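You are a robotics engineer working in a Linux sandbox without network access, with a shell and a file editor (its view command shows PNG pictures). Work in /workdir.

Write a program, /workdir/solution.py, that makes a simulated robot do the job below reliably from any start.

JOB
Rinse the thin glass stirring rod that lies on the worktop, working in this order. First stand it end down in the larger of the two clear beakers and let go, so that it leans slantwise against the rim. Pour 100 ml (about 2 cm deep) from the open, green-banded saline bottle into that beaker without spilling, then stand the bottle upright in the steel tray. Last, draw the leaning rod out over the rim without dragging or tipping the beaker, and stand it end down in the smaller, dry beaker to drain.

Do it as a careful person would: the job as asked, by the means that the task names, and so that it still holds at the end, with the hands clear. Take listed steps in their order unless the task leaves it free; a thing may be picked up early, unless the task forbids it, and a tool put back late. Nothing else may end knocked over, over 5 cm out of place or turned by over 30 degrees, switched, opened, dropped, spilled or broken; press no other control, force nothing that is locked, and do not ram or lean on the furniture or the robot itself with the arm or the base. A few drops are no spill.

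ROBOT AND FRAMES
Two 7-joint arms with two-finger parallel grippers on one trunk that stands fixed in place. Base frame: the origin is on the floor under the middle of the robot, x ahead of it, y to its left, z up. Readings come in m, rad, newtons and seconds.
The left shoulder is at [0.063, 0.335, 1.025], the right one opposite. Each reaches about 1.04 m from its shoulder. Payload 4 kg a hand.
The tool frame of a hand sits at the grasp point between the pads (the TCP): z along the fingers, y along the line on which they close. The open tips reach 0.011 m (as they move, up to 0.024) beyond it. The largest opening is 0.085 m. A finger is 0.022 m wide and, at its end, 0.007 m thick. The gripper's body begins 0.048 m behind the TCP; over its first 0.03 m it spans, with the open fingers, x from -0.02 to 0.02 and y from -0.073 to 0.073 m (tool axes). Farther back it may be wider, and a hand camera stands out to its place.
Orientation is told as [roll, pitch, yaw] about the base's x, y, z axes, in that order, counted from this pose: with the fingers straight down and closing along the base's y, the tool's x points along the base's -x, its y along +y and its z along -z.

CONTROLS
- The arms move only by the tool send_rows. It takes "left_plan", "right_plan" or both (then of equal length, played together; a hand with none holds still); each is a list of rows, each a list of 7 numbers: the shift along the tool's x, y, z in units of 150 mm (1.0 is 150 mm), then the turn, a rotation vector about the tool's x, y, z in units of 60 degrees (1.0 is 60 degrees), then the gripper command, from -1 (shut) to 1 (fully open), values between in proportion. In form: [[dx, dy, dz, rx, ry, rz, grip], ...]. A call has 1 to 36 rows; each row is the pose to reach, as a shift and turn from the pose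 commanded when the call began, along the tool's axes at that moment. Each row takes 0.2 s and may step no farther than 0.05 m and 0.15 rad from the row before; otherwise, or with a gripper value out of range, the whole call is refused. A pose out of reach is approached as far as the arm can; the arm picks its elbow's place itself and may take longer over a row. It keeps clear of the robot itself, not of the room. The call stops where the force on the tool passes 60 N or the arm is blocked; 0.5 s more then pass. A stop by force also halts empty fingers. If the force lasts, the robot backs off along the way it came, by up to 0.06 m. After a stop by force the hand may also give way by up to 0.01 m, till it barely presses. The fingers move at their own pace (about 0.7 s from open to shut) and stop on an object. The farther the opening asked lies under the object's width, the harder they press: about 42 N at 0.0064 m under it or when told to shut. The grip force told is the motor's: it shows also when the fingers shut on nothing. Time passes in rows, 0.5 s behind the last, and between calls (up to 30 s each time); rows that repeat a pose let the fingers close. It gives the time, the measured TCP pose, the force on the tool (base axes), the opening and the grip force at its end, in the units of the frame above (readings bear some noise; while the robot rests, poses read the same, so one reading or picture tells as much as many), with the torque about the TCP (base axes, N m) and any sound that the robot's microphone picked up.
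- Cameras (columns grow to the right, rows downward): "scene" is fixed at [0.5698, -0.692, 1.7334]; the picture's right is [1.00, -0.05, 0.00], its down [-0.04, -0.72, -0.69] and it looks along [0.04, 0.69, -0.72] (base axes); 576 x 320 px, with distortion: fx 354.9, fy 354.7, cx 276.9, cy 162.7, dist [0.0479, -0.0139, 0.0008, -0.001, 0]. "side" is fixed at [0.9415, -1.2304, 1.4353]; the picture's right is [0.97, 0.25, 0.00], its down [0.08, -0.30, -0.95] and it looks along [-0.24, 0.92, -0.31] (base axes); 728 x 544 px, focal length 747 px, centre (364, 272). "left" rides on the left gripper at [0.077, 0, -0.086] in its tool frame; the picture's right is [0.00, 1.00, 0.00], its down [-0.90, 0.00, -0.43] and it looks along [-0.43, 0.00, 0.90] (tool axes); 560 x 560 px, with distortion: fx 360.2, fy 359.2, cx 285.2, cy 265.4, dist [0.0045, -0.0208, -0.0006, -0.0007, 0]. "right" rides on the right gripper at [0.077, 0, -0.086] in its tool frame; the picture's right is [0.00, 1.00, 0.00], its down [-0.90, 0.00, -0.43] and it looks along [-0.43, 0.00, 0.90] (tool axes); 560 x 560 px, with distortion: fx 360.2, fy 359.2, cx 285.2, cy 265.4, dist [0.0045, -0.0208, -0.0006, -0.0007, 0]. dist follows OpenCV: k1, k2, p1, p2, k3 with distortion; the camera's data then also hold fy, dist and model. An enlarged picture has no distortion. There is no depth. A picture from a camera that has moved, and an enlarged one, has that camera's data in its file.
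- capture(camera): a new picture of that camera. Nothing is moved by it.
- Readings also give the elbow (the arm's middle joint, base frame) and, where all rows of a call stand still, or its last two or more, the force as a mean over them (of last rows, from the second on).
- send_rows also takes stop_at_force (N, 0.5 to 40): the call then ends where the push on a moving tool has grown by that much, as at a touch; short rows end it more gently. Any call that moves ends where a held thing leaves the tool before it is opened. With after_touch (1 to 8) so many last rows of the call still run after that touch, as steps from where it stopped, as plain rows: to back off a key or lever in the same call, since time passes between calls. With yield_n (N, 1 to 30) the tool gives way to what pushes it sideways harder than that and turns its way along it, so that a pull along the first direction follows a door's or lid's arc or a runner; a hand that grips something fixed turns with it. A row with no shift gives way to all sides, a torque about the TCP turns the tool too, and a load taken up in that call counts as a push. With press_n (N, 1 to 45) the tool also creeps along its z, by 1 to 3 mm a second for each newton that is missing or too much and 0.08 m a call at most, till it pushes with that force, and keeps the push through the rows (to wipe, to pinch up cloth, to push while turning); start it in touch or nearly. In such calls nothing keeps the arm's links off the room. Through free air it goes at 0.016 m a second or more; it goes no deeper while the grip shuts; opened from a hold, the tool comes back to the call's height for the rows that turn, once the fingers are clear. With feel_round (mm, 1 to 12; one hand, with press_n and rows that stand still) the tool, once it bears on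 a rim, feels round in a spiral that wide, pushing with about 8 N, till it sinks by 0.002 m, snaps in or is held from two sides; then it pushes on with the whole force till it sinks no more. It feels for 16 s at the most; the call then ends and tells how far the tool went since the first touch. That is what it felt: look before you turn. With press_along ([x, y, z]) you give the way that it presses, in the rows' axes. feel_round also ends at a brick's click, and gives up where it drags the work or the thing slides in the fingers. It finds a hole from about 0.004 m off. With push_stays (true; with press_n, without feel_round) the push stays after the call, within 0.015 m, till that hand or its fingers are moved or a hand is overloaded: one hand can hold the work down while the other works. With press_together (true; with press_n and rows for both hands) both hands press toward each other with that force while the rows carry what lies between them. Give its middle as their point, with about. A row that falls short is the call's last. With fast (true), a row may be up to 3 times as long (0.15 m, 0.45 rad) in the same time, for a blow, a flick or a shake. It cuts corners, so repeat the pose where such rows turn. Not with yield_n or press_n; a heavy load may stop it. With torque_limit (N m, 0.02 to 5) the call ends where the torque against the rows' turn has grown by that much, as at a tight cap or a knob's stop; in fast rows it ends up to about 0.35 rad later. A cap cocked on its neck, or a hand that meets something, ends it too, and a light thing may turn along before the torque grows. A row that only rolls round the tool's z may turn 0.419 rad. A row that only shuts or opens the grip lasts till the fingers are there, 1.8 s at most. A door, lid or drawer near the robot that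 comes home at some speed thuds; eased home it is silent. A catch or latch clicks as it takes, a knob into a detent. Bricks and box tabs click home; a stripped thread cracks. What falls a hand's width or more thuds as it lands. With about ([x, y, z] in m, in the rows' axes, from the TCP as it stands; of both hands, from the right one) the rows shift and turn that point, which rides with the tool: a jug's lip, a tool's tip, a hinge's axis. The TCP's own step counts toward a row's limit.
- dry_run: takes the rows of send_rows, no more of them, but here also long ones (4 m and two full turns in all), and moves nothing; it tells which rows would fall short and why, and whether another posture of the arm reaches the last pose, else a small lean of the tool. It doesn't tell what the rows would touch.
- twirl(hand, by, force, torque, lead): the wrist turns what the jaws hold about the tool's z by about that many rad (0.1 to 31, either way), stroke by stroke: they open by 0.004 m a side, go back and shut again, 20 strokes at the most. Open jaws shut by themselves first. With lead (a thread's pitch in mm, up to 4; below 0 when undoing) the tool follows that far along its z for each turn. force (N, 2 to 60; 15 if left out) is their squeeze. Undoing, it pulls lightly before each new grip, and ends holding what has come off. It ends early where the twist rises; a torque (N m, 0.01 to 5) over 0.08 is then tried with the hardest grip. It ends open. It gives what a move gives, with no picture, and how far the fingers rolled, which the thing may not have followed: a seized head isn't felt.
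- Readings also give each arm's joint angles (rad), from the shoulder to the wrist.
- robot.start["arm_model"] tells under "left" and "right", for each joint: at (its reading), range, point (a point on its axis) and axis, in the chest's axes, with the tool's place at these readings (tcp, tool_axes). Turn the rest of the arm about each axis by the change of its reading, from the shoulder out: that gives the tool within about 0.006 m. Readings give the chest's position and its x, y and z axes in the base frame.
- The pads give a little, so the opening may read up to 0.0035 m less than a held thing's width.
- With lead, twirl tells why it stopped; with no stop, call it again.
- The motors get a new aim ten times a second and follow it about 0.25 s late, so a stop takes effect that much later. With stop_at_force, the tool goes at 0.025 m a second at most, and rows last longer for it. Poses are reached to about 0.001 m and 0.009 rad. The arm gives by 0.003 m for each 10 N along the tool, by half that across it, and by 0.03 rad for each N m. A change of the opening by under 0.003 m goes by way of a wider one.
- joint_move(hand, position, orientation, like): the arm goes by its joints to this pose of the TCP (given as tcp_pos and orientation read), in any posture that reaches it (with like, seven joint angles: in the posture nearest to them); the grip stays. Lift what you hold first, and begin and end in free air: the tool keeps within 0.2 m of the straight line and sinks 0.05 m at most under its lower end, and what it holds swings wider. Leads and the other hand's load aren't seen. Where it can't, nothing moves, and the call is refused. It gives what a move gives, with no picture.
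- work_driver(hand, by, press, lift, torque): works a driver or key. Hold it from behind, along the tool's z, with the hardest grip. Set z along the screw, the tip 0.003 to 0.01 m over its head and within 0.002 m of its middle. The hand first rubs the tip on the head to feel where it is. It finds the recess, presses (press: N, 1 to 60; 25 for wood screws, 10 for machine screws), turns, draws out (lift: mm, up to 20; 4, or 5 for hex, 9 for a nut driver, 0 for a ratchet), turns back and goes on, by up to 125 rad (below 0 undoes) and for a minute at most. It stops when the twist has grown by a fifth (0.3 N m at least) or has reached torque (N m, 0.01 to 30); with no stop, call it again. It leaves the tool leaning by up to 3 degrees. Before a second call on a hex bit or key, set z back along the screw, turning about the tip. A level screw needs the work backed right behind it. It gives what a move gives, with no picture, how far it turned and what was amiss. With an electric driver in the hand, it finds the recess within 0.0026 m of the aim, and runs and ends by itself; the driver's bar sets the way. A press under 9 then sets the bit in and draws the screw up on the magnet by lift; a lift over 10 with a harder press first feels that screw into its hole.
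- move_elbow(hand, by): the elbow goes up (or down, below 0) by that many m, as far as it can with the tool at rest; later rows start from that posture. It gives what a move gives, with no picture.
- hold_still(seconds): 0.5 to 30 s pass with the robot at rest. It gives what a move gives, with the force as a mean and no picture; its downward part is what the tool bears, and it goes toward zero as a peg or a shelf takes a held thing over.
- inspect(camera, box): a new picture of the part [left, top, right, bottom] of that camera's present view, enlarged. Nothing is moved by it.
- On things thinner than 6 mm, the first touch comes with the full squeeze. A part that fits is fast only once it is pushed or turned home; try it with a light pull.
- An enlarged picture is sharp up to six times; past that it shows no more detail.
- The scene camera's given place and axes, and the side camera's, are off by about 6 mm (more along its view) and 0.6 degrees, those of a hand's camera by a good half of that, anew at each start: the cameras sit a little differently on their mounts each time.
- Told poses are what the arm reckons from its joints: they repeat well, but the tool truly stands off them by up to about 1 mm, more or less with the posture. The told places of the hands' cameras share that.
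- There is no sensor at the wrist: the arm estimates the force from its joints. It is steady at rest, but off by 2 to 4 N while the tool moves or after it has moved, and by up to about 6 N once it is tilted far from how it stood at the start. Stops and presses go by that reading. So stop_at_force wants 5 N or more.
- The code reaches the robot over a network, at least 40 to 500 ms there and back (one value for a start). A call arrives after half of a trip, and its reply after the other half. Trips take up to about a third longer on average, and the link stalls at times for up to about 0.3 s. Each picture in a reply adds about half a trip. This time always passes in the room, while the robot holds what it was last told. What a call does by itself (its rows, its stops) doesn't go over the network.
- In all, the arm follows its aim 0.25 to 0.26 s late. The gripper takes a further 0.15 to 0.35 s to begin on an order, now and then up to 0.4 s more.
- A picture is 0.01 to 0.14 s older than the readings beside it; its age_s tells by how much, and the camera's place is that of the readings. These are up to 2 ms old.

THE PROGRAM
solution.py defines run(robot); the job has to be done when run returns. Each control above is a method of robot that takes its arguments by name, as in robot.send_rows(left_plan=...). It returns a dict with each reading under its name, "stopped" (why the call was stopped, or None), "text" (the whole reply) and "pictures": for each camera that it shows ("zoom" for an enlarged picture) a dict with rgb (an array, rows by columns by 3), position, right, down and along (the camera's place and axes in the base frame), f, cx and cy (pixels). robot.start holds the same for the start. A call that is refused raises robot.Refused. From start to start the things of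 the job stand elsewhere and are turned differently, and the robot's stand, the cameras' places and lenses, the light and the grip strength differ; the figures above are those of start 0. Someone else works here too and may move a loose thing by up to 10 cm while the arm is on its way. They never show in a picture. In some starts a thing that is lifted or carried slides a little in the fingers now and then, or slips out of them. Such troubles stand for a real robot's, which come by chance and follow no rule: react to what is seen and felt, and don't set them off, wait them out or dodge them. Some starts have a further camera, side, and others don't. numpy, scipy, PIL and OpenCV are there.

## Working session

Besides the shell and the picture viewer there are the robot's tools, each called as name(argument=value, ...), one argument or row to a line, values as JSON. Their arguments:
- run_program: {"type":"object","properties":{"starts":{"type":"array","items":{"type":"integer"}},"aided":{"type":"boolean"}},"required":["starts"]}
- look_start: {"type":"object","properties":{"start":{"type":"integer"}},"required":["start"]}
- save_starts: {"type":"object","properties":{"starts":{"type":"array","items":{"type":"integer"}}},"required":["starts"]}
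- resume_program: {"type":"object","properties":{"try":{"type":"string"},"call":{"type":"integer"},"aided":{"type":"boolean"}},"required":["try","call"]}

Start 0 reads:
clock: 0.0
left_tcp_pos: [0.3517, 0.1324, 1.1953]
left_orientation: [0.002, 0.002, 0.0]
left_force: [0.0, 0.0, 0.0]
left_moment: [0.0, 0.0, 0.0]
left_grip_width: 0.0851
left_grasp_force: 0.1
left_joint angles: [0.515, 0.11, -0.091, 1.264, 0.01, 1.772, 2.539]
left_elbow: [0.102, 0.3122, 1.4429]
right_tcp_pos: [0.3204, -0.1959, 1.1962]
right_orientation: [0.0, 0.002, 0.0]
right_force: [0.0, 0.0, 0.0]
right_moment: [0.0, 0.0, 0.0]
right_grip_width: 0.0851
right_grasp_force: 0.1
right_joint angles: [0.564, -0.038, 0.087, 1.415, 0.002, 1.765, 2.667]
right_elbow: [0.0491, -0.3429, 1.4449]
chest position: [0.0001, -0.0001, 1.0249]
chest axes: [[1.0, -0.0004, 0.0], [0.0004, 1.0, 0.0], [0.0, 0.0, 1.0]]
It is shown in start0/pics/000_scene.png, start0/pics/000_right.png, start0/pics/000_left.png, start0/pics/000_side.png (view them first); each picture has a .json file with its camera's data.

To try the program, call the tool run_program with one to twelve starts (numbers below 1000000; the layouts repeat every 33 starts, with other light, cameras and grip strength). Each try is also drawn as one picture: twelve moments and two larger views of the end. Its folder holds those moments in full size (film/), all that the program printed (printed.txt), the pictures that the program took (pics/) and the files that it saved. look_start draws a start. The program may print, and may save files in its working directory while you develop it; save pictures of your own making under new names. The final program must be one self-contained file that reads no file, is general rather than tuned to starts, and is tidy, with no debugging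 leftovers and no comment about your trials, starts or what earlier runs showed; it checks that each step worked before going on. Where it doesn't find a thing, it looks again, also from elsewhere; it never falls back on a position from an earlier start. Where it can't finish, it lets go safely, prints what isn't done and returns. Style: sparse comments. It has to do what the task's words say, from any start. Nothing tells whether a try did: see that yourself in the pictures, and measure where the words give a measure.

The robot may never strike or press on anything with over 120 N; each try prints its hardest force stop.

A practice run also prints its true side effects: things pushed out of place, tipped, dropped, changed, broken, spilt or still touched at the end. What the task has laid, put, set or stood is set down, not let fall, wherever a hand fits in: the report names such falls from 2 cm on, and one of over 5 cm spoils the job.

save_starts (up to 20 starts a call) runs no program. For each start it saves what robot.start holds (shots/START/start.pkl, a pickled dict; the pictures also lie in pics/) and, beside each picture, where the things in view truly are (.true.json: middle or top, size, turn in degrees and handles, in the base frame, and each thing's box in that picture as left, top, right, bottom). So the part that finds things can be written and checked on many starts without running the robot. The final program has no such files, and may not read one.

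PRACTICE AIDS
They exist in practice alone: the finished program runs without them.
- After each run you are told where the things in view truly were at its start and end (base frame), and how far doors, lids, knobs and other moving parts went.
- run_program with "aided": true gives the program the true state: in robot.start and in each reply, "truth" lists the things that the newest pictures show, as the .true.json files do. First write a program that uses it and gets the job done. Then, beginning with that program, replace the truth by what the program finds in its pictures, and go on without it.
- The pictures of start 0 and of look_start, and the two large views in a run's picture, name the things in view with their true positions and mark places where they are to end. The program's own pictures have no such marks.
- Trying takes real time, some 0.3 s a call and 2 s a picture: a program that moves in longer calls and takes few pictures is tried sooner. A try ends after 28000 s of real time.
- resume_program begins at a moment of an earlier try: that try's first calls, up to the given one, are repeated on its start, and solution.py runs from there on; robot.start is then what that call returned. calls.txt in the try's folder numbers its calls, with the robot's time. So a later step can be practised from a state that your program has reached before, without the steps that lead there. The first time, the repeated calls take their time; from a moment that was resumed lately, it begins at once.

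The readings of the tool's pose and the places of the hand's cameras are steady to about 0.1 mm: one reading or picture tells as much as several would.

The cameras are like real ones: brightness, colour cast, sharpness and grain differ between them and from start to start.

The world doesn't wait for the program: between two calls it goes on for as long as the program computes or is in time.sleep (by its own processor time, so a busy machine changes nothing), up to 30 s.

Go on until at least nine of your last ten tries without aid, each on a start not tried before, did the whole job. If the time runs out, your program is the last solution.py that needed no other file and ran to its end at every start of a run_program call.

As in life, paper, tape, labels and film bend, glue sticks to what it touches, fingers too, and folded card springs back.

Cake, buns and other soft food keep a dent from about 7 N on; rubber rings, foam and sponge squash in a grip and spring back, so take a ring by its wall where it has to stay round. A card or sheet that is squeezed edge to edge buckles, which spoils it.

```bash
cd /workdir; ls -laR . | head -50; cat start0/pics/*.json; nproc; free -g; python3 -c "import cv2, numpy, scipy; print(cv2.__version__, numpy.__version__, scipy.__version__)"; pip list 2>/dev/null
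```

```text
.:
total 16
drwxr-xr-x  4 agent agent 4096 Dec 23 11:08 .
drwxr-xr-x 22 root  root  4096 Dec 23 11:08 ..
drwxr-xr-x  2 agent agent 4096 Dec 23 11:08 pics
drwxr-xr-x  3 agent agent 4096 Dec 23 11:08 start0

./pics:
total 8
drwxr-xr-x 2 agent agent 4096 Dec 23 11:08 .
drwxr-xr-x 4 agent agent 4096 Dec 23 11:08 ..

./start0:
total 12
drwxr-xr-x 3 agent agent 4096 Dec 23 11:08 .
drwxr-xr-x 4 agent agent 4096 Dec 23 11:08 ..
drwxr-xr-x 2 agent agent 4096 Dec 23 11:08 pics

./start0/pics:
total 1440
drwxr-xr-x 2 agent agent   4096 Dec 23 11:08 .
drwxr-xr-x 3 agent agent   4096 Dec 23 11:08 ..
-rw-r--r-- 1 agent agent    275 Jan  1  1970 000_left.json
-rw-r--r-- 1 agent agent 387640 Jan  1  1970 000_left.png
-rw-r--r-- 1 agent agent    275 Jan  1  1970 000_right.json
-rw-r--r-- 1 agent agent 356740 Jan  1  1970 000_right.png
-rw-r--r-- 1 agent agent    270 Jan  1  1970 000_scene.json
-rw-r--r-- 1 agent agent 252018 Jan  1  1970 000_scene.png
-rw-r--r-- 1 agent agent    198 Jan  1  1970 000_side.json
-rw-r--r-- 1 agent agent 443788 Jan  1  1970 000_side.png
{"position": [0.2757, 0.1325, 1.2804], "right": [0.0012, 1.0, 0.0009], "down": [0.9035, -0.0016, 0.4284], "along": [0.4284, 0.0003, -0.9035], "f": 360.2, "cx": 285.2, "cy": 265.4, "fy": 359.2, "dist": [0.0045, -0.0208, -0.0006, -0.0007, 0], "model": "radial", "age_s": 0.038}{"position": [0.244, -0.1969, 1.2821], "right": [0.0002, 1.0, 0.0002], "down": [0.9031, -0.0002, 0.4294], "along": [0.4295, 0.0002, -0.9031], "f": 360.2, "cx": 285.2, "cy": 265.4, "fy": 359.2, "dist": [0.0045, -0.0208, -0.0006, -0.0007, 0], "model": "radial", "age_s": 0.023}{"position": [0.5698, -0.692, 1.7334], "right": [0.9985, -0.054, 0.0], "down": [-0.039, -0.7218, -0.691], "along": [0.0373, 0.69, -0.7229], "f": 354.9, "cx": 276.9, "cy": 162.7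, "fy": 354.7, "dist": [0.0479, -0.0139, 0.0008, -0.001, 0], "model": "radial", "age_s": 0.03}{"position": [0.9415, -1.2304, 1.4353], "right": [0.9676, 0.2523, 0.0], "down": [0.0789, -0.3026, -0.9499], "along": [-0.2397, 0.9191, -0.3127], "f": 747.3, "cx": 364.0, "cy": 272.0, "age_s": 0.033}2
               total        used        free      shared  buff/cache   available
Mem:               3           0           3           0           0           3
Swap:              0           0           0
4.12.0 2.3.5 1.16.1
```

View /workdir/start0/pics/000_scene.png

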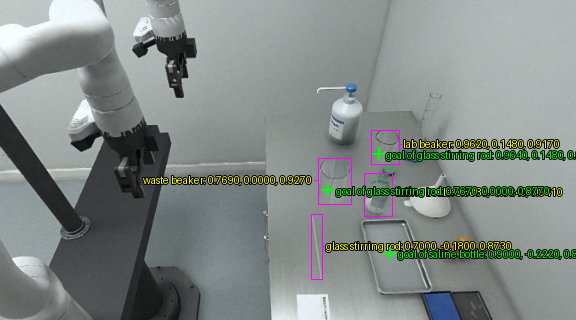

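View /workdir/start0/pics/000_right.png

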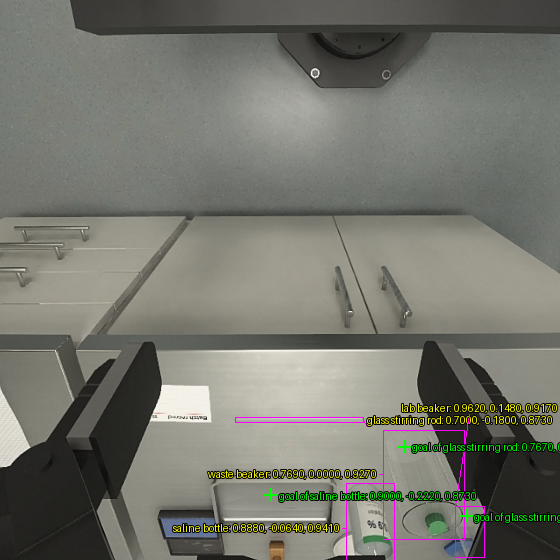

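View /workdir/start0/pics/000_left.png

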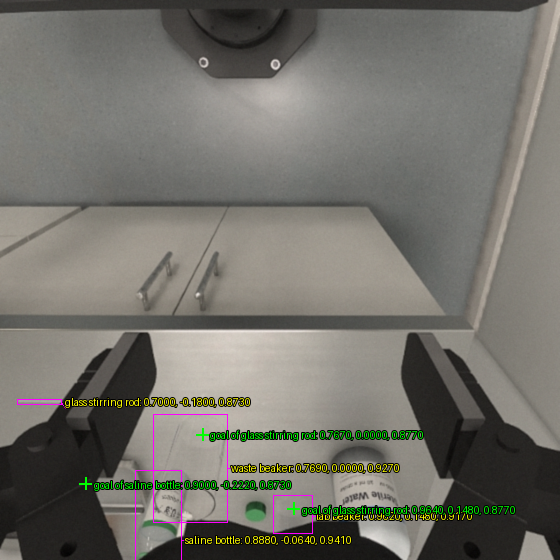

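View /workdir/start0/pics/000_side.png

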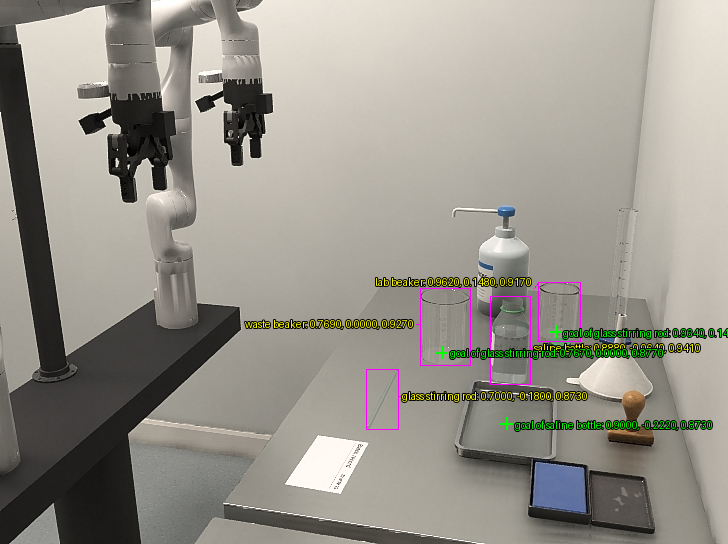

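save_starts(
  starts=[0,1,2,3,4,5,6,7,8,9,10,11,12,13,14,15,16,17,18,19],
)

```text
shots/0: start.pkl, pics/000_scene.true.json, pics/000_right.true.json, pics/000_left.true.json, pics/000_side.true.json
shots/1: start.pkl, pics/000_scene.true.json, pics/000_right.true.json, pics/000_left.true.json, pics/000_side.true.json
shots/2: start.pkl, pics/000_scene.true.json, pics/000_right.true.json, pics/000_left.true.json, pics/000_side.true.json
shots/3: start.pkl, pics/000_scene.true.json, pics/000_right.true.json, pics/000_left.true.json, pics/000_side.true.json
shots/4: start.pkl, pics/000_scene.true.json, pics/000_right.true.json, pics/000_left.true.json, pics/000_side.true.json
shots/5: start.pkl, pics/000_scene.true.json, pics/000_right.true.json, pics/000_left.true.json, pics/000_side.true.json
shots/6: start.pkl, pics/000_scene.true.json, pics/000_right.true.json, pics/000_left.true.json, pics/000_side.true.json
shots/7: start.pkl, pics/000_scene.true.json, pics/000_right.true.json, pics/000_left.true.json, pics/000_side.true.json
shots/8: start.pkl, pics/000_scene.true.json, pics/000_right.true.json, pics/000_left.true.json, pics/000_side.true.json
shots/9: start.pkl, pics/000_scene.true.json, pics/000_right.true.json, pics/000_left.true.json, pics/000_side.true.json
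shots/10: start.pkl, pics/000_scene.true.json, pics/000_right.true.json, pics/000_left.true.json, pics/000_side.true.json
shots/11: start.pkl, pics/000_scene.true.json, pics/000_right.true.json, pics/000_left.true.json, pics/000_side.true.json
shots/12: start.pkl, pics/000_scene.true.json, pics/000_right.true.json, pics/000_left.true.json, pics/000_side.true.json
shots/13: start.pkl, pics/000_scene.true.json, pics/000_right.true.json, pics/000_left.true.json, pics/000_side.true.json
shots/14: start.pkl, pics/000_scene.true.json, pics/000_right.true.json, pics/000_left.true.json, pics/000_side.true.json
shots/15: start.pkl, pics/000_scene.true.json, pics/000_right.true.json, pics/000_left.true.json, pics/000_side.true.json
shots/16: start.pkl, pics/000_scene.true.json, pics/000_right.true.json, pics/000_left.true.json, pics/000_side.true.json
shots/17: start.pkl, pics/000_scene.true.json, pics/000_right.true.json, pics/000_left.true.json, pics/000_side.true.json
shots/18: start.pkl, pics/000_scene.true.json, pics/000_right.true.json, pics/000_left.true.json, pics/000_side.true.json
shots/19: start.pkl, pics/000_scene.true.json, pics/000_right.true.json, pics/000_left.true.json, pics/000_side.true.json
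```

save_starts(
  starts=[20,21,22,23,24,25,26,27,28,29,30,31,32],
)

```text
shots/20: start.pkl, pics/000_scene.true.json, pics/000_right.true.json, pics/000_left.true.json, pics/000_side.true.json
shots/21: start.pkl, pics/000_scene.true.json, pics/000_right.true.json, pics/000_left.true.json, pics/000_side.true.json
shots/22: start.pkl, pics/000_scene.true.json, pics/000_right.true.json, pics/000_left.true.json, pics/000_side.true.json
shots/23: start.pkl, pics/000_scene.true.json, pics/000_right.true.json, pics/000_left.true.json, pics/000_side.true.json
shots/24: start.pkl, pics/000_scene.true.json, pics/000_right.true.json, pics/000_left.true.json, pics/000_side.true.json
shots/25: start.pkl, pics/000_scene.true.json, pics/000_right.true.json, pics/000_left.true.json, pics/000_side.true.json
shots/26: start.pkl, pics/000_scene.true.json, pics/000_right.true.json, pics/000_left.true.json, pics/000_side.true.json
shots/27: start.pkl, pics/000_scene.true.json, pics/000_right.true.json, pics/000_left.true.json, pics/000_side.true.json
shots/28: start.pkl, pics/000_scene.true.json, pics/000_right.true.json, pics/000_left.true.json, pics/000_side.true.json
shots/29: start.pkl, pics/000_scene.true.json, pics/000_right.true.json, pics/000_left.true.json, pics/000_side.true.json
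shots/30: start.pkl, pics/000_scene.true.json, pics/000_right.true.json, pics/000_left.true.json, pics/000_side.true.json
shots/31: start.pkl, pics/000_scene.true.json, pics/000_right.true.json, pics/000_left.true.json, pics/000_side.true.json
shots/32: start.pkl, pics/000_scene.true.json, pics/000_right.true.json, pics/000_left.true.json, pics/000_side.true.json
```

```bash
cd /workdir; cat > lay.py <<'E'
import pickle, json, glob, numpy as np
for s in range(33):
    d=pickle.load(open(f'shots/{s}/start.pkl','rb'))
    T={}
    for f in glob.glob(f'shots/{s}/pics/*.true.json'):
        for t in json.load(open(f))['things']: T[t['name']]=t
    print(s, 'side' in d, 'scene',d['scene']['position'], d['scene']['rgb'].shape, d['scene']['f'], d['left']['rgb'].shape,d['left']['f'],'chest',d['chest position'],d['chest axes'][0], d['left_tcp_pos'], d['right_tcp_pos'])
    for n,t in sorted(T.items()):
        print('    ',n,t.get('centre',t.get('top')),t['size'],t['yaw'],t.get('foot_top_z'))
E
python3 lay.py
```

```text
Traceback (most recent call last):
  File "/workdir/lay.py", line 7, in <module>
    print(s, 'side' in d, 'scene',d['scene']['position'], d['scene']['rgb'].shape, d['scene']['f'], d['left']['rgb'].shape,d['left']['f'],'chest',d['chest position'],d['chest axes'][0], d['left_tcp_pos'], d['right_tcp_pos'])
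                                  ~^^^^^^^^^
KeyError: 'scene'
```

```bash
cd /workdir; mkdir -p v; python3 -c "
import pickle, numpy as np, cv2
ims=[]
for s in range(33):
    d=pickle.load(open(f'shots/{s}/start.pkl','rb'))
    im=cv2.resize(d['scene']['rgb'],(576,320))[:,:,::-1].copy()
    cv2.putText(im,str(s),(5,20),0,0.7,(0,0,255),2)
    ims.append(im)
ims+= [ims[0]*0]*3
for k in range(3):
    cv2.imwrite(f'v/sc{k}.png',np.vstack([np.hstack(ims[k*12+r*3:k*12+r*3+3]) for r in range(4)]))
"
```

```text
Traceback (most recent call last):
  File "<string>", line 6, in <module>
    im=cv2.resize(d['scene']['rgb'],(576,320))[:,:,::-1].copy()
                  ~^^^^^^^^^
KeyError: 'scene'
```

```bash
cd /workdir; sed -i "s/d\['scene'\]/d['pictures']['scene']/g; s/d\['left'\]/d['pictures']['left']/g; s/'side' in d/'side' in d['pictures']/" lay.py; python3 lay.py;  python3 -c "
import pickle, numpy as np, cv2
ims=[]
for s in range(33):
    d=pickle.load(open(f'shots/{s}/start.pkl','rb'))['pictures']
    im=cv2.resize(d['scene']['rgb'],(576,320))[:,:,::-1].copy()
    cv2.putText(im,str(s),(5,20),0,0.7,(0,0,255),2)
    ims.append(im)
ims+= [ims[0]*0]*3
for k in range(3):
    cv2.imwrite(f'v/sc{k}.png',np.vstack([np.hstack(ims[k*12+r*3:k*12+r*3+3]) for r in range(4)]))
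"
```

```text
0 True scene [ 0.5698 -0.692   1.7334] (320, 576, 3) 354.9 (560, 560, 3) 360.2 chest [0.0001, -0.0001, 1.0249] [1.0, -0.0004, 0.0] [0.3517, 0.1324, 1.1953] [0.3204, -0.1959, 1.1962]
     glass stirring rod [0.7, -0.18, 0.873] [0.006, 0.006, 0.2] 180.0 [0.87, 0.876]
     lab beaker [0.962, 0.148, 0.917] [0.075, 0.071, 0.095] 2.0 [0.87, 0.965]
     saline bottle [0.888, -0.064, 0.941] [0.06, 0.06, 0.143] -154.0 [0.87, 1.013]
     spare steel tray [0.9, -0.222, 0.873] [0.198, 0.118] -90.0 None
     waste beaker [0.769, 0.0, 0.927] [0.087, 0.083, 0.115] -178.0 [0.87, 0.985]
1 True scene [ 0.8053 -0.7365  2.016 ] (320, 576, 3) 436.2 (560, 560, 3) 360.2 chest [-0.0001, 0.0001, 1.0248] [1.0, -0.0004, 0.0] [0.3427, 0.1558, 1.1964] [0.3632, -0.099, 1.1958]
     glass stirring rod [0.65, -0.13, 0.873] [0.006, 0.006, 0.2] 180.0 [0.87, 0.876]
     lab beaker [0.822, 0.17, 0.917] [0.075, 0.071, 0.095] 180.0 [0.87, 0.965]
     saline bottle [0.73, 0.182, 0.941] [0.06, 0.06, 0.143] 17.0 [0.87, 1.013]
     spare steel tray [0.85, -0.172, 0.873] [0.198, 0.118] -90.0 None
     waste beaker [0.663, 0.051, 0.927] [0.087, 0.083, 0.115] 155.0 [0.87, 0.985]
2 True scene [ 0.5347 -1.0542  1.8509] (320, 576, 3) 432.6 (560, 560, 3) 360.2 chest [0.0, 0.0001, 1.0248] [1.0, -0.0004, 0.0] [0.3481, 0.1419, 1.1957] [0.3576, -0.1168, 1.2221]
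     glass stirring rod [0.7, -0.13, 0.873] [0.006, 0.006, 0.2] 180.0 [0.87, 0.876]
     lab beaker [0.856, 0.19, 0.917] [0.075, 0.071, 0.095] -13.0 [0.87, 0.965]
     saline bottle [0.666, 0.248, 0.941] [0.06, 0.06, 0.143] 153.0 [0.87, 1.013]
     spare steel tray [0.837, -0.318, 0.873] [0.198, 0.118] 98.0 None
     waste beaker [0.735, 0.123, 0.927] [0.087, 0.083, 0.115] -68.0 [0.87, 0.985]
3 True scene [ 0.5161 -0.7351  1.5922] (320, 576, 3) 353.8 (560, 560, 3) 360.2 chest [0.0001, -0.0, 1.0247] [1.0, -0.0004, 0.0] [0.3466, 0.146, 1.2263] [0.3536, -0.1291, 1.2205]
     glass stirring rod [0.65, -0.18, 0.873] [0.006, 0.006, 0.2] 180.0 [0.87, 0.876]
     lab beaker [0.927, 0.159, 0.917] [0.075, 0.071, 0.095] 2.0 [0.87, 0.965]
     saline bottle [0.691, 0.153, 0.941] [0.06, 0.06, 0.143] -169.0 [0.87, 1.013]
     spare steel tray [0.79, -0.189, 0.873] [0.198, 0.118] -7.0 None
     waste beaker [0.851, -0.028, 0.927] [0.087, 0.083, 0.115] 106.0 [0.87, 0.985]
4 True scene [ 0.8583 -0.7842  1.6757] (320, 576, 3) 313.3 (560, 560, 3) 360.2 chest [0.0001, 0.0, 1.0248] [1.0, -0.0004, 0.0] [0.3513, 0.1347, 1.1964] [0.3266, -0.1865, 1.196]
     glass stirring rod [0.65, -0.18, 0.873] [0.006, 0.006, 0.2] 180.0 [0.87, 0.876]
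     lab beaker [0.852, 0.159, 0.917] [0.075, 0.071, 0.095] 177.0 [0.87, 0.965]
     saline bottle [0.727, 0.111, 0.941] [0.06, 0.06, 0.143] -77.0 [0.87, 1.013]
     spare steel tray [0.791, -0.36, 0.873] [0.198, 0.118] -96.0 None
     waste beaker [0.814, -0.013, 0.927] [0.087, 0.083, 0.115] -159.0 [0.87, 0.985]
5 True scene [ 0.7696 -0.7259  2.1169] (320, 576, 3) 412.1 (560, 560, 3) 360.2 chest [-0.0001, 0.0, 1.0247] [1.0, -0.0004, 0.0] [0.3456, 0.1481, 1.1958] [0.336, -0.1698, 1.1963]
     glass stirring rod [0.65, -0.18, 0.873] [0.006, 0.006, 0.2] 180.0 [0.87, 0.876]
     lab beaker [0.836, 0.106, 0.917] [0.075, 0.071, 0.095] -16.0 [0.87, 0.965]
     saline bottle [0.617, 0.313, 0.941] [0.06, 0.06, 0.143] 36.0 [0.87, 1.013]
     spare steel tray [0.753, -0.296, 0.873] [0.198, 0.118] -86.0 None
     waste beaker [0.603, 0.018, 0.927] [0.087, 0.083, 0.115] -1.0 [0.87, 0.985]
6 True scene [ 0.6972 -0.8036  1.5179] (320, 576, 3) 335.0 (560, 560, 3) 360.2 chest [0.0002, 0.0001, 1.025] [1.0, -0.0004, 0.0] [0.3485, 0.143, 1.1967] [0.3559, -0.1219, 1.1961]
     glass stirring rod [0.65, -0.13, 0.873] [0.006, 0.006, 0.2] 180.0 [0.87, 0.876]
     lab beaker [0.839, 0.167, 0.917] [0.075, 0.071, 0.095] -19.0 [0.87, 0.965]
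     saline bottle [0.556, 0.148, 0.941] [0.06, 0.06, 0.143] -16.0 [0.87, 1.013]
     spare steel tray [0.735, -0.221, 0.873] [0.198, 0.118] -90.0 None
     waste beaker [0.696, 0.07, 0.927] [0.087, 0.083, 0.115] 86.0 [0.87, 0.985]
7 True scene [ 0.9737 -0.6626  1.5681] (320, 576, 3) 329.1 (560, 560, 3) 360.2 chest [-0.0001, -0.0003, 1.0249] [1.0, -0.0004, 0.0] [0.3528, 0.1315, 1.2258] [0.3337, -0.1728, 1.196]
     glass stirring rod [0.65, -0.18, 0.873] [0.006, 0.006, 0.2] 180.0 [0.87, 0.876]
     lab beaker [0.818, 0.088, 0.917] [0.075, 0.071, 0.095] 153.0 [0.87, 0.965]
     saline bottle [0.602, 0.094, 0.941] [0.06, 0.06, 0.143] 11.0 [0.87, 1.013]
     spare steel tray [0.85, -0.222, 0.873] [0.198, 0.118] -90.0 None
     waste beaker [0.714, -0.064, 0.927] [0.087, 0.083, 0.115] -176.0 [0.87, 0.985]
8 True scene [0.5399 0.6764 1.4856] (320, 576, 3) 433.7 (560, 560, 3) 360.2 chest [0.0, 0.0, 1.0248] [1.0, -0.0004, 0.0] [0.3517, 0.1335, 1.1961] [0.3584, -0.1118, 1.2223]
     glass stirring rod [0.65, -0.13, 0.873] [0.006, 0.006, 0.2] 180.0 [0.87, 0.876]
     lab beaker [0.819, 0.083, 0.917] [0.075, 0.071, 0.095] 102.0 [0.87, 0.965]
     saline bottle [0.623, 0.16, 0.941] [0.06, 0.06, 0.143] -130.0 [0.87, 1.013]
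     spare steel tray [0.85, -0.172, 0.873] [0.198, 0.118] -90.0 None
     waste beaker [0.651, 0.059, 0.927] [0.087, 0.083, 0.115] -3.0 [0.87, 0.985]
9 True scene [ 0.8099 -0.6526  1.7773] (320, 576, 3) 309.8 (560, 560, 3) 360.2 chest [0.0001, 0.0001, 1.025] [1.0, -0.0004, 0.0] [0.3635, 0.0981, 1.2246] [0.3232, -0.1932, 1.1961]
     glass stirring rod [0.7, -0.23, 0.873] [0.006, 0.006, 0.2] 180.0 [0.87, 0.876]
     lab beaker [0.872, 0.083, 0.917] [0.075, 0.071, 0.095] 13.0 [0.87, 0.965]
     saline bottle [0.76, 0.059, 0.941] [0.06, 0.06, 0.143] -49.0 [0.87, 1.013]
     spare steel tray [0.855, -0.307, 0.873] [0.198, 0.118] 89.0 None
     waste beaker [0.614, 0.031, 0.927] [0.087, 0.083, 0.115] 21.0 [0.87, 0.985]
10 True scene [ 0.8471 -0.4776  1.7442] (320, 576, 3) 350.1 (560, 560, 3) 360.2 chest [-0.0001, 0.0001, 1.0249] [1.0, 0.0, 0.0] [0.3626, 0.0995, 1.1961] [0.325, -0.1893, 1.1957]
     glass stirring rod [0.65, -0.23, 0.873] [0.006, 0.006, 0.2] 180.0 [0.87, 0.876]
     lab beaker [0.702, 0.063, 0.917] [0.075, 0.071, 0.095] -75.0 [0.87, 0.965]
     saline bottle [0.642, 0.216, 0.941] [0.06, 0.06, 0.143] 18.0 [0.87, 1.013]
     spare steel tray [0.78, -0.148, 0.873] [0.198, 0.118] -90.0 None
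     waste beaker [0.613, -0.053, 0.927] [0.087, 0.083, 0.115] 24.0 [0.87, 0.985]
11 True scene [ 0.6855 -0.8114  1.8371] (320, 576, 3) 432.0 (560, 560, 3) 360.2 chest [-0.0, -0.0, 1.0249] [1.0, -0.0004, 0.0] [0.3317, 0.1765, 1.1959] [0.3187, -0.5655, 1.1959]
     glass stirring rod [0.7, -0.18, 0.873] [0.006, 0.006, 0.2] 180.0 [0.87, 0.876]
     lab beaker [0.87, 0.107, 0.917] [0.075, 0.071, 0.095] -82.0 [0.87, 0.965]
     saline bottle [0.717, 0.327, 0.941] [0.06, 0.06, 0.143] 41.0 [0.87, 1.013]
     spare steel tray [0.878, -0.195, 0.873] [0.198, 0.118] 179.0 None
     waste beaker [0.686, 0.008, 0.927] [0.087, 0.083, 0.115] 127.0 [0.87, 0.985]
12 True scene [ 0.6708 -0.5635  1.7489] (320, 576, 3) 346.8 (560, 560, 3) 360.2 chest [0.0001, -0.0, 1.0248] [1.0, -0.0004, 0.0] [0.3335, 0.1742, 1.196] [0.3348, -0.1699, 1.1967]
     glass stirring rod [0.65, -0.18, 0.873] [0.006, 0.006, 0.2] 180.0 [0.87, 0.876]
     lab beaker [0.841, 0.133, 0.917] [0.075, 0.071, 0.095] 167.0 [0.87, 0.965]
     saline bottle [0.572, 0.078, 0.941] [0.06, 0.06, 0.143] -66.0 [0.87, 1.013]
     spare steel tray [0.804, -0.156, 0.873] [0.198, 0.118] -176.0 None
     waste beaker [0.686, 0.112, 0.927] [0.087, 0.083, 0.115] -56.0 [0.87, 0.985]
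13 True scene [0.8138 0.636  1.6173] (320, 576, 3) 402.8 (560, 560, 3) 360.2 chest [0.0002, 0.0, 1.0248] [1.0, 0.0, 0.0] [0.3522, 0.1327, 1.1957] [0.3602, -0.1055, 1.1965]
     glass stirring rod [0.7, -0.13, 0.873] [0.006, 0.006, 0.2] 180.0 [0.87, 0.876]
     lab beaker [0.885, 0.173, 0.917] [0.075, 0.071, 0.095] -123.0 [0.87, 0.965]
     saline bottle [0.659, 0.205, 0.941] [0.06, 0.06, 0.143] -117.0 [0.87, 1.013]
     spare steel tray [0.817, -0.164, 0.873] [0.198, 0.118] -68.0 None
     waste beaker [0.786, 0.06, 0.927] [0.087, 0.083, 0.115] -10.0 [0.87, 0.985]
14 True scene [ 0.6175 -0.6641  1.7383] (320, 576, 3) 303.8 (560, 560, 3) 360.2 chest [-0.0001, 0.0, 1.0248] [1.0, -0.0004, 0.0] [0.3431, 0.1543, 1.1958] [0.3426, -0.1559, 1.1959]
     glass stirring rod [0.65, -0.18, 0.873] [0.006, 0.006, 0.2] 180.0 [0.87, 0.876]
     lab beaker [0.832, 0.113, 0.917] [0.075, 0.071, 0.095] -171.0 [0.87, 0.965]
     saline bottle [0.675, 0.269, 0.941] [0.06, 0.06, 0.143] -20.0 [0.87, 1.013]
     spare steel tray [0.746, -0.313, 0.873] [0.198, 0.118] -86.0 None
     waste beaker [0.64, 0.011, 0.927] [0.087, 0.083, 0.115] 76.0 [0.87, 0.985]
15 True scene [ 0.9448 -0.4318  1.6933] (320, 576, 3) 308.1 (560, 560, 3) 360.2 chest [0.0, 0.0003, 1.025] [1.0, -0.0004, 0.0] [0.3427, 0.155, 1.1962] [0.3448, -0.1498, 1.216]
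     glass stirring rod [0.65, -0.13, 0.873] [0.006, 0.006, 0.2] 180.0 [0.87, 0.876]
     lab beaker [0.8, 0.181, 0.917] [0.075, 0.071, 0.095] 119.0 [0.87, 0.965]
     saline bottle [0.61, 0.033, 0.941] [0.06, 0.06, 0.143] -16.0 [0.87, 1.013]
     spare steel tray [0.826, -0.126, 0.873] [0.198, 0.118] 90.0 None
     waste beaker [0.637, 0.141, 0.927] [0.087, 0.083, 0.115] -175.0 [0.87, 0.985]
16 True scene [0.7574 0.585  1.6279] (320, 576, 3) 313.7 (560, 560, 3) 360.2 chest [0.0001, 0.0002, 1.0249] [1.0, -0.0004, 0.0] [0.3485, 0.1418, 1.1959] [0.3013, -0.5834, 1.1959]
     glass stirring rod [0.7, -0.13, 0.873] [0.006, 0.006, 0.2] 180.0 [0.87, 0.876]
     lab beaker [0.864, 0.138, 0.917] [0.075, 0.071, 0.095] -56.0 [0.87, 0.965]
     saline bottle [0.889, 0.007, 0.941] [0.06, 0.06, 0.143] -58.0 [0.87, 1.013]
     spare steel tray [0.843, -0.298, 0.873] [0.198, 0.118] -99.0 None
     waste beaker [0.627, 0.005, 0.927] [0.087, 0.083, 0.115] -67.0 [0.87, 0.985]
17 True scene [ 0.6855 -0.6719  1.6244] (320, 576, 3) 331.5 (560, 560, 3) 360.2 chest [0.0, 0.0, 1.0248] [1.0, -0.0004, 0.0] [0.3525, 0.1312, 1.196] [0.3393, -0.161, 1.1962]
     glass stirring rod [0.7, -0.13, 0.873] [0.006, 0.006, 0.2] 180.0 [0.87, 0.876]
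     lab beaker [0.849, 0.127, 0.917] [0.075, 0.071, 0.095] 123.0 [0.87, 0.965]
     saline bottle [0.644, 0.277, 0.941] [0.06, 0.06, 0.143] 104.0 [0.87, 1.013]
     spare steel tray [0.844, -0.196, 0.873] [0.198, 0.118] 96.0 None
     waste beaker [0.815, -0.01, 0.927] [0.087, 0.083, 0.115] 11.0 [0.87, 0.985]
18 True scene [ 0.7548 -0.5082  1.7839] (320, 576, 3) 376.3 (560, 560, 3) 360.2 chest [0.0001, -0.0001, 1.0247] [1.0, -0.0004, 0.0] [0.3448, 0.1503, 1.1959] [0.3399, -0.1615, 1.1962]
     glass stirring rod [0.65, -0.13, 0.873] [0.006, 0.006, 0.2] 180.0 [0.87, 0.876]
     lab beaker [0.826, 0.13, 0.917] [0.075, 0.071, 0.095] 14.0 [0.87, 0.965]
     saline bottle [0.59, 0.172, 0.941] [0.06, 0.06, 0.143] -49.0 [0.87, 1.013]
     spare steel tray [0.859, -0.182, 0.873] [0.198, 0.118] 5.0 None
     waste beaker [0.763, -0.02, 0.927] [0.087, 0.083, 0.115] 114.0 [0.87, 0.985]
19 True scene [0.9717 0.578  1.6902] (320, 576, 3) 396.6 (560, 560, 3) 360.2 chest [-0.0002, -0.0001, 1.0249] [1.0, 0.0, 0.0] [0.3379, 0.1661, 1.1955] [0.3621, -0.1033, 1.1959]
     glass stirring rod [0.65, -0.13, 0.873] [0.006, 0.006, 0.2] 180.0 [0.87, 0.876]
     lab beaker [0.791, 0.163, 0.917] [0.075, 0.071, 0.095] -146.0 [0.87, 0.965]
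     saline bottle [0.558, 0.357, 0.941] [0.06, 0.06, 0.143] -164.0 [0.87, 1.013]
     spare steel tray [0.778, -0.192, 0.873] [0.198, 0.118] 178.0 None
     waste beaker [0.748, 0.044, 0.927] [0.087, 0.083, 0.115] 164.0 [0.87, 0.985]
20 True scene [ 0.734  -0.6446  1.6195] (320, 576, 3) 321.8 (560, 560, 3) 360.2 chest [0.0002, -0.0, 1.0248] [1.0, -0.0004, 0.0] [0.3278, 0.1856, 1.1964] [0.3448, -0.1506, 1.1965]
     glass stirring rod [0.65, -0.13, 0.873] [0.006, 0.006, 0.2] 180.0 [0.87, 0.876]
     lab beaker [0.902, 0.209, 0.917] [0.075, 0.071, 0.095] -92.0 [0.87, 0.965]
     saline bottle [0.621, 0.333, 0.941] [0.06, 0.06, 0.143] -75.0 [0.87, 1.013]
     spare steel tray [0.85, -0.172, 0.873] [0.198, 0.118] -90.0 None
     waste beaker [0.825, 0.028, 0.927] [0.087, 0.083, 0.115] -117.0 [0.87, 0.985]
21 True scene [0.6774 0.592  1.6224] (320, 576, 3) 387.1 (560, 560, 3) 360.2 chest [0.0, -0.0001, 1.0247] [1.0, -0.0004, 0.0] [0.3489, 0.1403, 1.1953] [0.3306, -0.1793, 1.196]
     glass stirring rod [0.65, -0.13, 0.873] [0.006, 0.006, 0.2] 180.0 [0.87, 0.876]
     lab beaker [0.786, 0.172, 0.917] [0.075, 0.071, 0.095] -64.0 [0.87, 0.965]
     saline bottle [0.584, 0.009, 0.941] [0.06, 0.06, 0.143] 33.0 [0.87, 1.013]
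     spare steel tray [0.797, -0.296, 0.873] [0.198, 0.118] -86.0 None
     waste beaker [0.763, -0.001, 0.927] [0.087, 0.083, 0.115] 32.0 [0.87, 0.985]
22 True scene [ 0.7288 -0.7422  2.0694] (320, 576, 3) 436.2 (560, 560, 3) 360.2 chest [-0.0, 0.0001, 1.0246] [1.0, -0.0004, 0.0] [0.3399, 0.1624, 1.196] [0.3529, -0.1307, 1.1963]
     glass stirring rod [0.65, -0.18, 0.873] [0.006, 0.006, 0.2] 180.0 [0.87, 0.876]
     lab beaker [0.794, 0.082, 0.917] [0.075, 0.071, 0.095] -38.0 [0.87, 0.965]
     saline bottle [0.694, 0.263, 0.941] [0.06, 0.06, 0.143] -178.0 [0.87, 1.013]
     spare steel tray [0.85, -0.222, 0.873] [0.198, 0.118] -90.0 None
     waste beaker [0.625, 0.018, 0.927] [0.087, 0.083, 0.115] 83.0 [0.87, 0.985]
23 True scene [ 0.4198 -0.6454  1.5894] (320, 576, 3) 349.7 (560, 560, 3) 360.2 chest [0.0001, -0.0001, 1.0248] [1.0, -0.0004, 0.0] [0.3565, 0.1191, 1.1959] [0.3471, -0.1443, 1.2306]
     glass stirring rod [0.7, -0.18, 0.873] [0.006, 0.006, 0.2] 180.0 [0.87, 0.876]
     lab beaker [0.84, 0.125, 0.917] [0.075, 0.071, 0.095] -132.0 [0.87, 0.965]
     saline bottle [0.672, 0.257, 0.941] [0.06, 0.06, 0.143] 13.0 [0.87, 1.013]
     spare steel tray [0.833, -0.2, 0.873] [0.198, 0.118] -170.0 None
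     waste beaker [0.741, 0.001, 0.927] [0.087, 0.083, 0.115] 7.0 [0.87, 0.985]
24 True scene [ 0.7393 -0.8263  1.5854] (320, 576, 3) 354.1 (560, 560, 3) 360.2 chest [0.0002, -0.0001, 1.0248] [1.0, -0.0004, 0.0] [0.3601, 0.1094, 1.2319] [0.3792, -0.2605, 1.1959]
     glass stirring rod [0.7, -0.23, 0.873] [0.006, 0.006, 0.2] 180.0 [0.87, 0.876]
     lab beaker [0.869, 0.028, 0.917] [0.075, 0.071, 0.095] -21.0 [0.87, 0.965]
     saline bottle [0.647, 0.001, 0.941] [0.06, 0.06, 0.143] 102.0 [0.87, 1.013]
     spare steel tray [0.9, -0.272, 0.873] [0.198, 0.118] -90.0 None
     waste beaker [0.769, -0.118, 0.927] [0.087, 0.083, 0.115] -174.0 [0.87, 0.985]
25 True scene [0.8409 0.6394 1.5616] (320, 576, 3) 360.9 (560, 560, 3) 360.2 chest [-0.0003, 0.0001, 1.0247] [1.0, -0.0004, 0.0] [0.3278, 0.1847, 1.196] [0.3502, -0.1353, 1.196]
     glass stirring rod [0.65, -0.13, 0.873] [0.006, 0.006, 0.2] 180.0 [0.87, 0.876]
     lab beaker [0.804, 0.197, 0.917] [0.075, 0.071, 0.095] -29.0 [0.87, 0.965]
     saline bottle [0.582, 0.192, 0.941] [0.06, 0.06, 0.143] 149.0 [0.87, 1.013]
     spare steel tray [0.765, -0.211, 0.873] [0.198, 0.118] 68.0 None
     waste beaker [0.745, 0.036, 0.927] [0.087, 0.083, 0.115] -129.0 [0.87, 0.985]
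26 True scene [ 0.6699 -0.5456  1.7386] (320, 576, 3) 322.5 (560, 560, 3) 360.2 chest [-0.0001, -0.0, 1.0247] [1.0, -0.0004, 0.0] [0.3395, 0.1622, 1.1961] [0.3505, -0.1369, 1.1961]
     glass stirring rod [0.65, -0.13, 0.873] [0.006, 0.006, 0.2] 180.0 [0.87, 0.876]
     lab beaker [0.815, 0.18, 0.917] [0.075, 0.071, 0.095] -25.0 [0.87, 0.965]
     saline bottle [0.64, 0.227, 0.941] [0.06, 0.06, 0.143] -46.0 [0.87, 1.013]
     spare steel tray [0.85, -0.172, 0.873] [0.198, 0.118] -90.0 None
     waste beaker [0.588, 0.117, 0.927] [0.087, 0.083, 0.115] 15.0 [0.87, 0.985]
27 True scene [ 0.876  -0.4718  1.7902] (320, 576, 3) 325.6 (560, 560, 3) 360.2 chest [-0.0001, 0.0, 1.0247] [1.0, -0.0004, 0.0] [0.3601, 0.1087, 1.1959] [0.3308, -0.1798, 1.1959]
     glass stirring rod [0.65, -0.18, 0.873] [0.006, 0.006, 0.2] 180.0 [0.87, 0.876]
     lab beaker [0.79, 0.122, 0.917] [0.075, 0.071, 0.095] 174.0 [0.87, 0.965]
     saline bottle [0.677, 0.233, 0.941] [0.06, 0.06, 0.143] 128.0 [0.87, 1.013]
     spare steel tray [0.85, -0.222, 0.873] [0.198, 0.118] -90.0 None
     waste beaker [0.674, -0.005, 0.927] [0.087, 0.083, 0.115] 139.0 [0.87, 0.985]
28 True scene [ 0.7579 -0.646   1.7318] (320, 576, 3) 307.2 (560, 560, 3) 360.2 chest [-0.0, -0.0002, 1.0248] [1.0, -0.0004, 0.0] [0.3397, 0.1627, 1.1956] [0.338, -0.1656, 1.1961]
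     glass stirring rod [0.65, -0.23, 0.873] [0.006, 0.006, 0.2] 180.0 [0.87, 0.876]
     lab beaker [0.793, 0.088, 0.917] [0.075, 0.071, 0.095] 100.0 [0.87, 0.965]
     saline bottle [0.653, 0.283, 0.941] [0.06, 0.06, 0.143] -176.0 [0.87, 1.013]
     spare steel tray [0.787, -0.292, 0.873] [0.198, 0.118] 103.0 None
     waste beaker [0.594, -0.041, 0.927] [0.087, 0.083, 0.115] 94.0 [0.87, 0.985]
29 True scene [ 0.4153 -0.7083  1.6062] (320, 576, 3) 361.1 (560, 560, 3) 360.2 chest [-0.0001, -0.0, 1.0248] [1.0, -0.0004, 0.0] [0.3709, 0.0635, 1.1959] [0.3745, -0.2673, 1.1956]
     batch card [0.62, -0.43, 0.87] [0.127, 0.076, 0.0] -92.0 [0.87, 0.87]
     glass stirring rod [0.65, -0.23, 0.873] [0.006, 0.006, 0.2] 180.0 [0.87, 0.876]
     lab beaker [0.803, 0.025, 0.917] [0.075, 0.071, 0.095] 17.0 [0.87, 0.965]
     saline bottle [0.641, -0.026, 0.941] [0.06, 0.06, 0.143] 124.0 [0.87, 1.013]
     spare steel tray [0.81, -0.25, 0.873] [0.198, 0.118] -88.0 None
     waste beaker [0.746, -0.085, 0.927] [0.087, 0.083, 0.115] 174.0 [0.87, 0.985]
30 True scene [0.7185 0.6086 1.5076] (320, 576, 3) 401.2 (560, 560, 3) 360.2 chest [0.0, -0.0003, 1.0247] [1.0, -0.0004, 0.0] [0.3568, 0.1202, 1.1959] [0.3331, -0.1752, 1.196]
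     glass stirring rod [0.65, -0.18, 0.873] [0.006, 0.006, 0.2] 180.0 [0.87, 0.876]
     lab beaker [0.8, 0.075, 0.917] [0.075, 0.071, 0.095] -10.0 [0.87, 0.965]
     saline bottle [0.696, 0.1, 0.941] [0.06, 0.06, 0.143] -168.0 [0.87, 1.013]
     spare steel tray [0.85, -0.222, 0.873] [0.198, 0.118] -90.0 None
     waste beaker [0.728, -0.042, 0.927] [0.087, 0.083, 0.115] -133.0 [0.87, 0.985]
31 True scene [ 0.7957 -0.786   1.5544] (320, 576, 3) 330.4 (560, 560, 3) 360.2 chest [-0.0001, 0.0003, 1.0247] [1.0, -0.0004, 0.0] [0.3647, 0.0923, 1.196] [0.3416, -0.1568, 1.1952]
     glass stirring rod [0.65, -0.23, 0.873] [0.006, 0.006, 0.2] 180.0 [0.87, 0.876]
     lab beaker [0.819, 0.032, 0.917] [0.075, 0.071, 0.095] -75.0 [0.87, 0.965]
     saline bottle [0.642, 0.13, 0.941] [0.06, 0.06, 0.143] -96.0 [0.87, 1.013]
     spare steel tray [0.85, -0.272, 0.873] [0.198, 0.118] -90.0 None
     waste beaker [0.772, -0.08, 0.927] [0.087, 0.083, 0.115] 180.0 [0.87, 0.985]
32 True scene [ 0.7725 -0.6267  1.6775] (320, 576, 3) 362.6 (560, 560, 3) 360.2 chest [-0.0001, -0.0001, 1.0248] [1.0, -0.0004, 0.0] [0.3437, 0.1513, 1.1958] [0.3506, -0.136, 1.1958]
     glass stirring rod [0.65, -0.18, 0.873] [0.006, 0.006, 0.2] 180.0 [0.87, 0.876]
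     lab beaker [0.836, 0.142, 0.917] [0.075, 0.071, 0.095] -18.0 [0.87, 0.965]
     saline bottle [0.709, 0.112, 0.941] [0.06, 0.06, 0.143] -164.0 [0.87, 1.013]
     spare steel tray [0.821, -0.207, 0.873] [0.198, 0.118] -175.0 None
     waste beaker [0.743, -0.021, 0.927] [0.087, 0.083, 0.115] -137.0 [0.87, 0.985]
```

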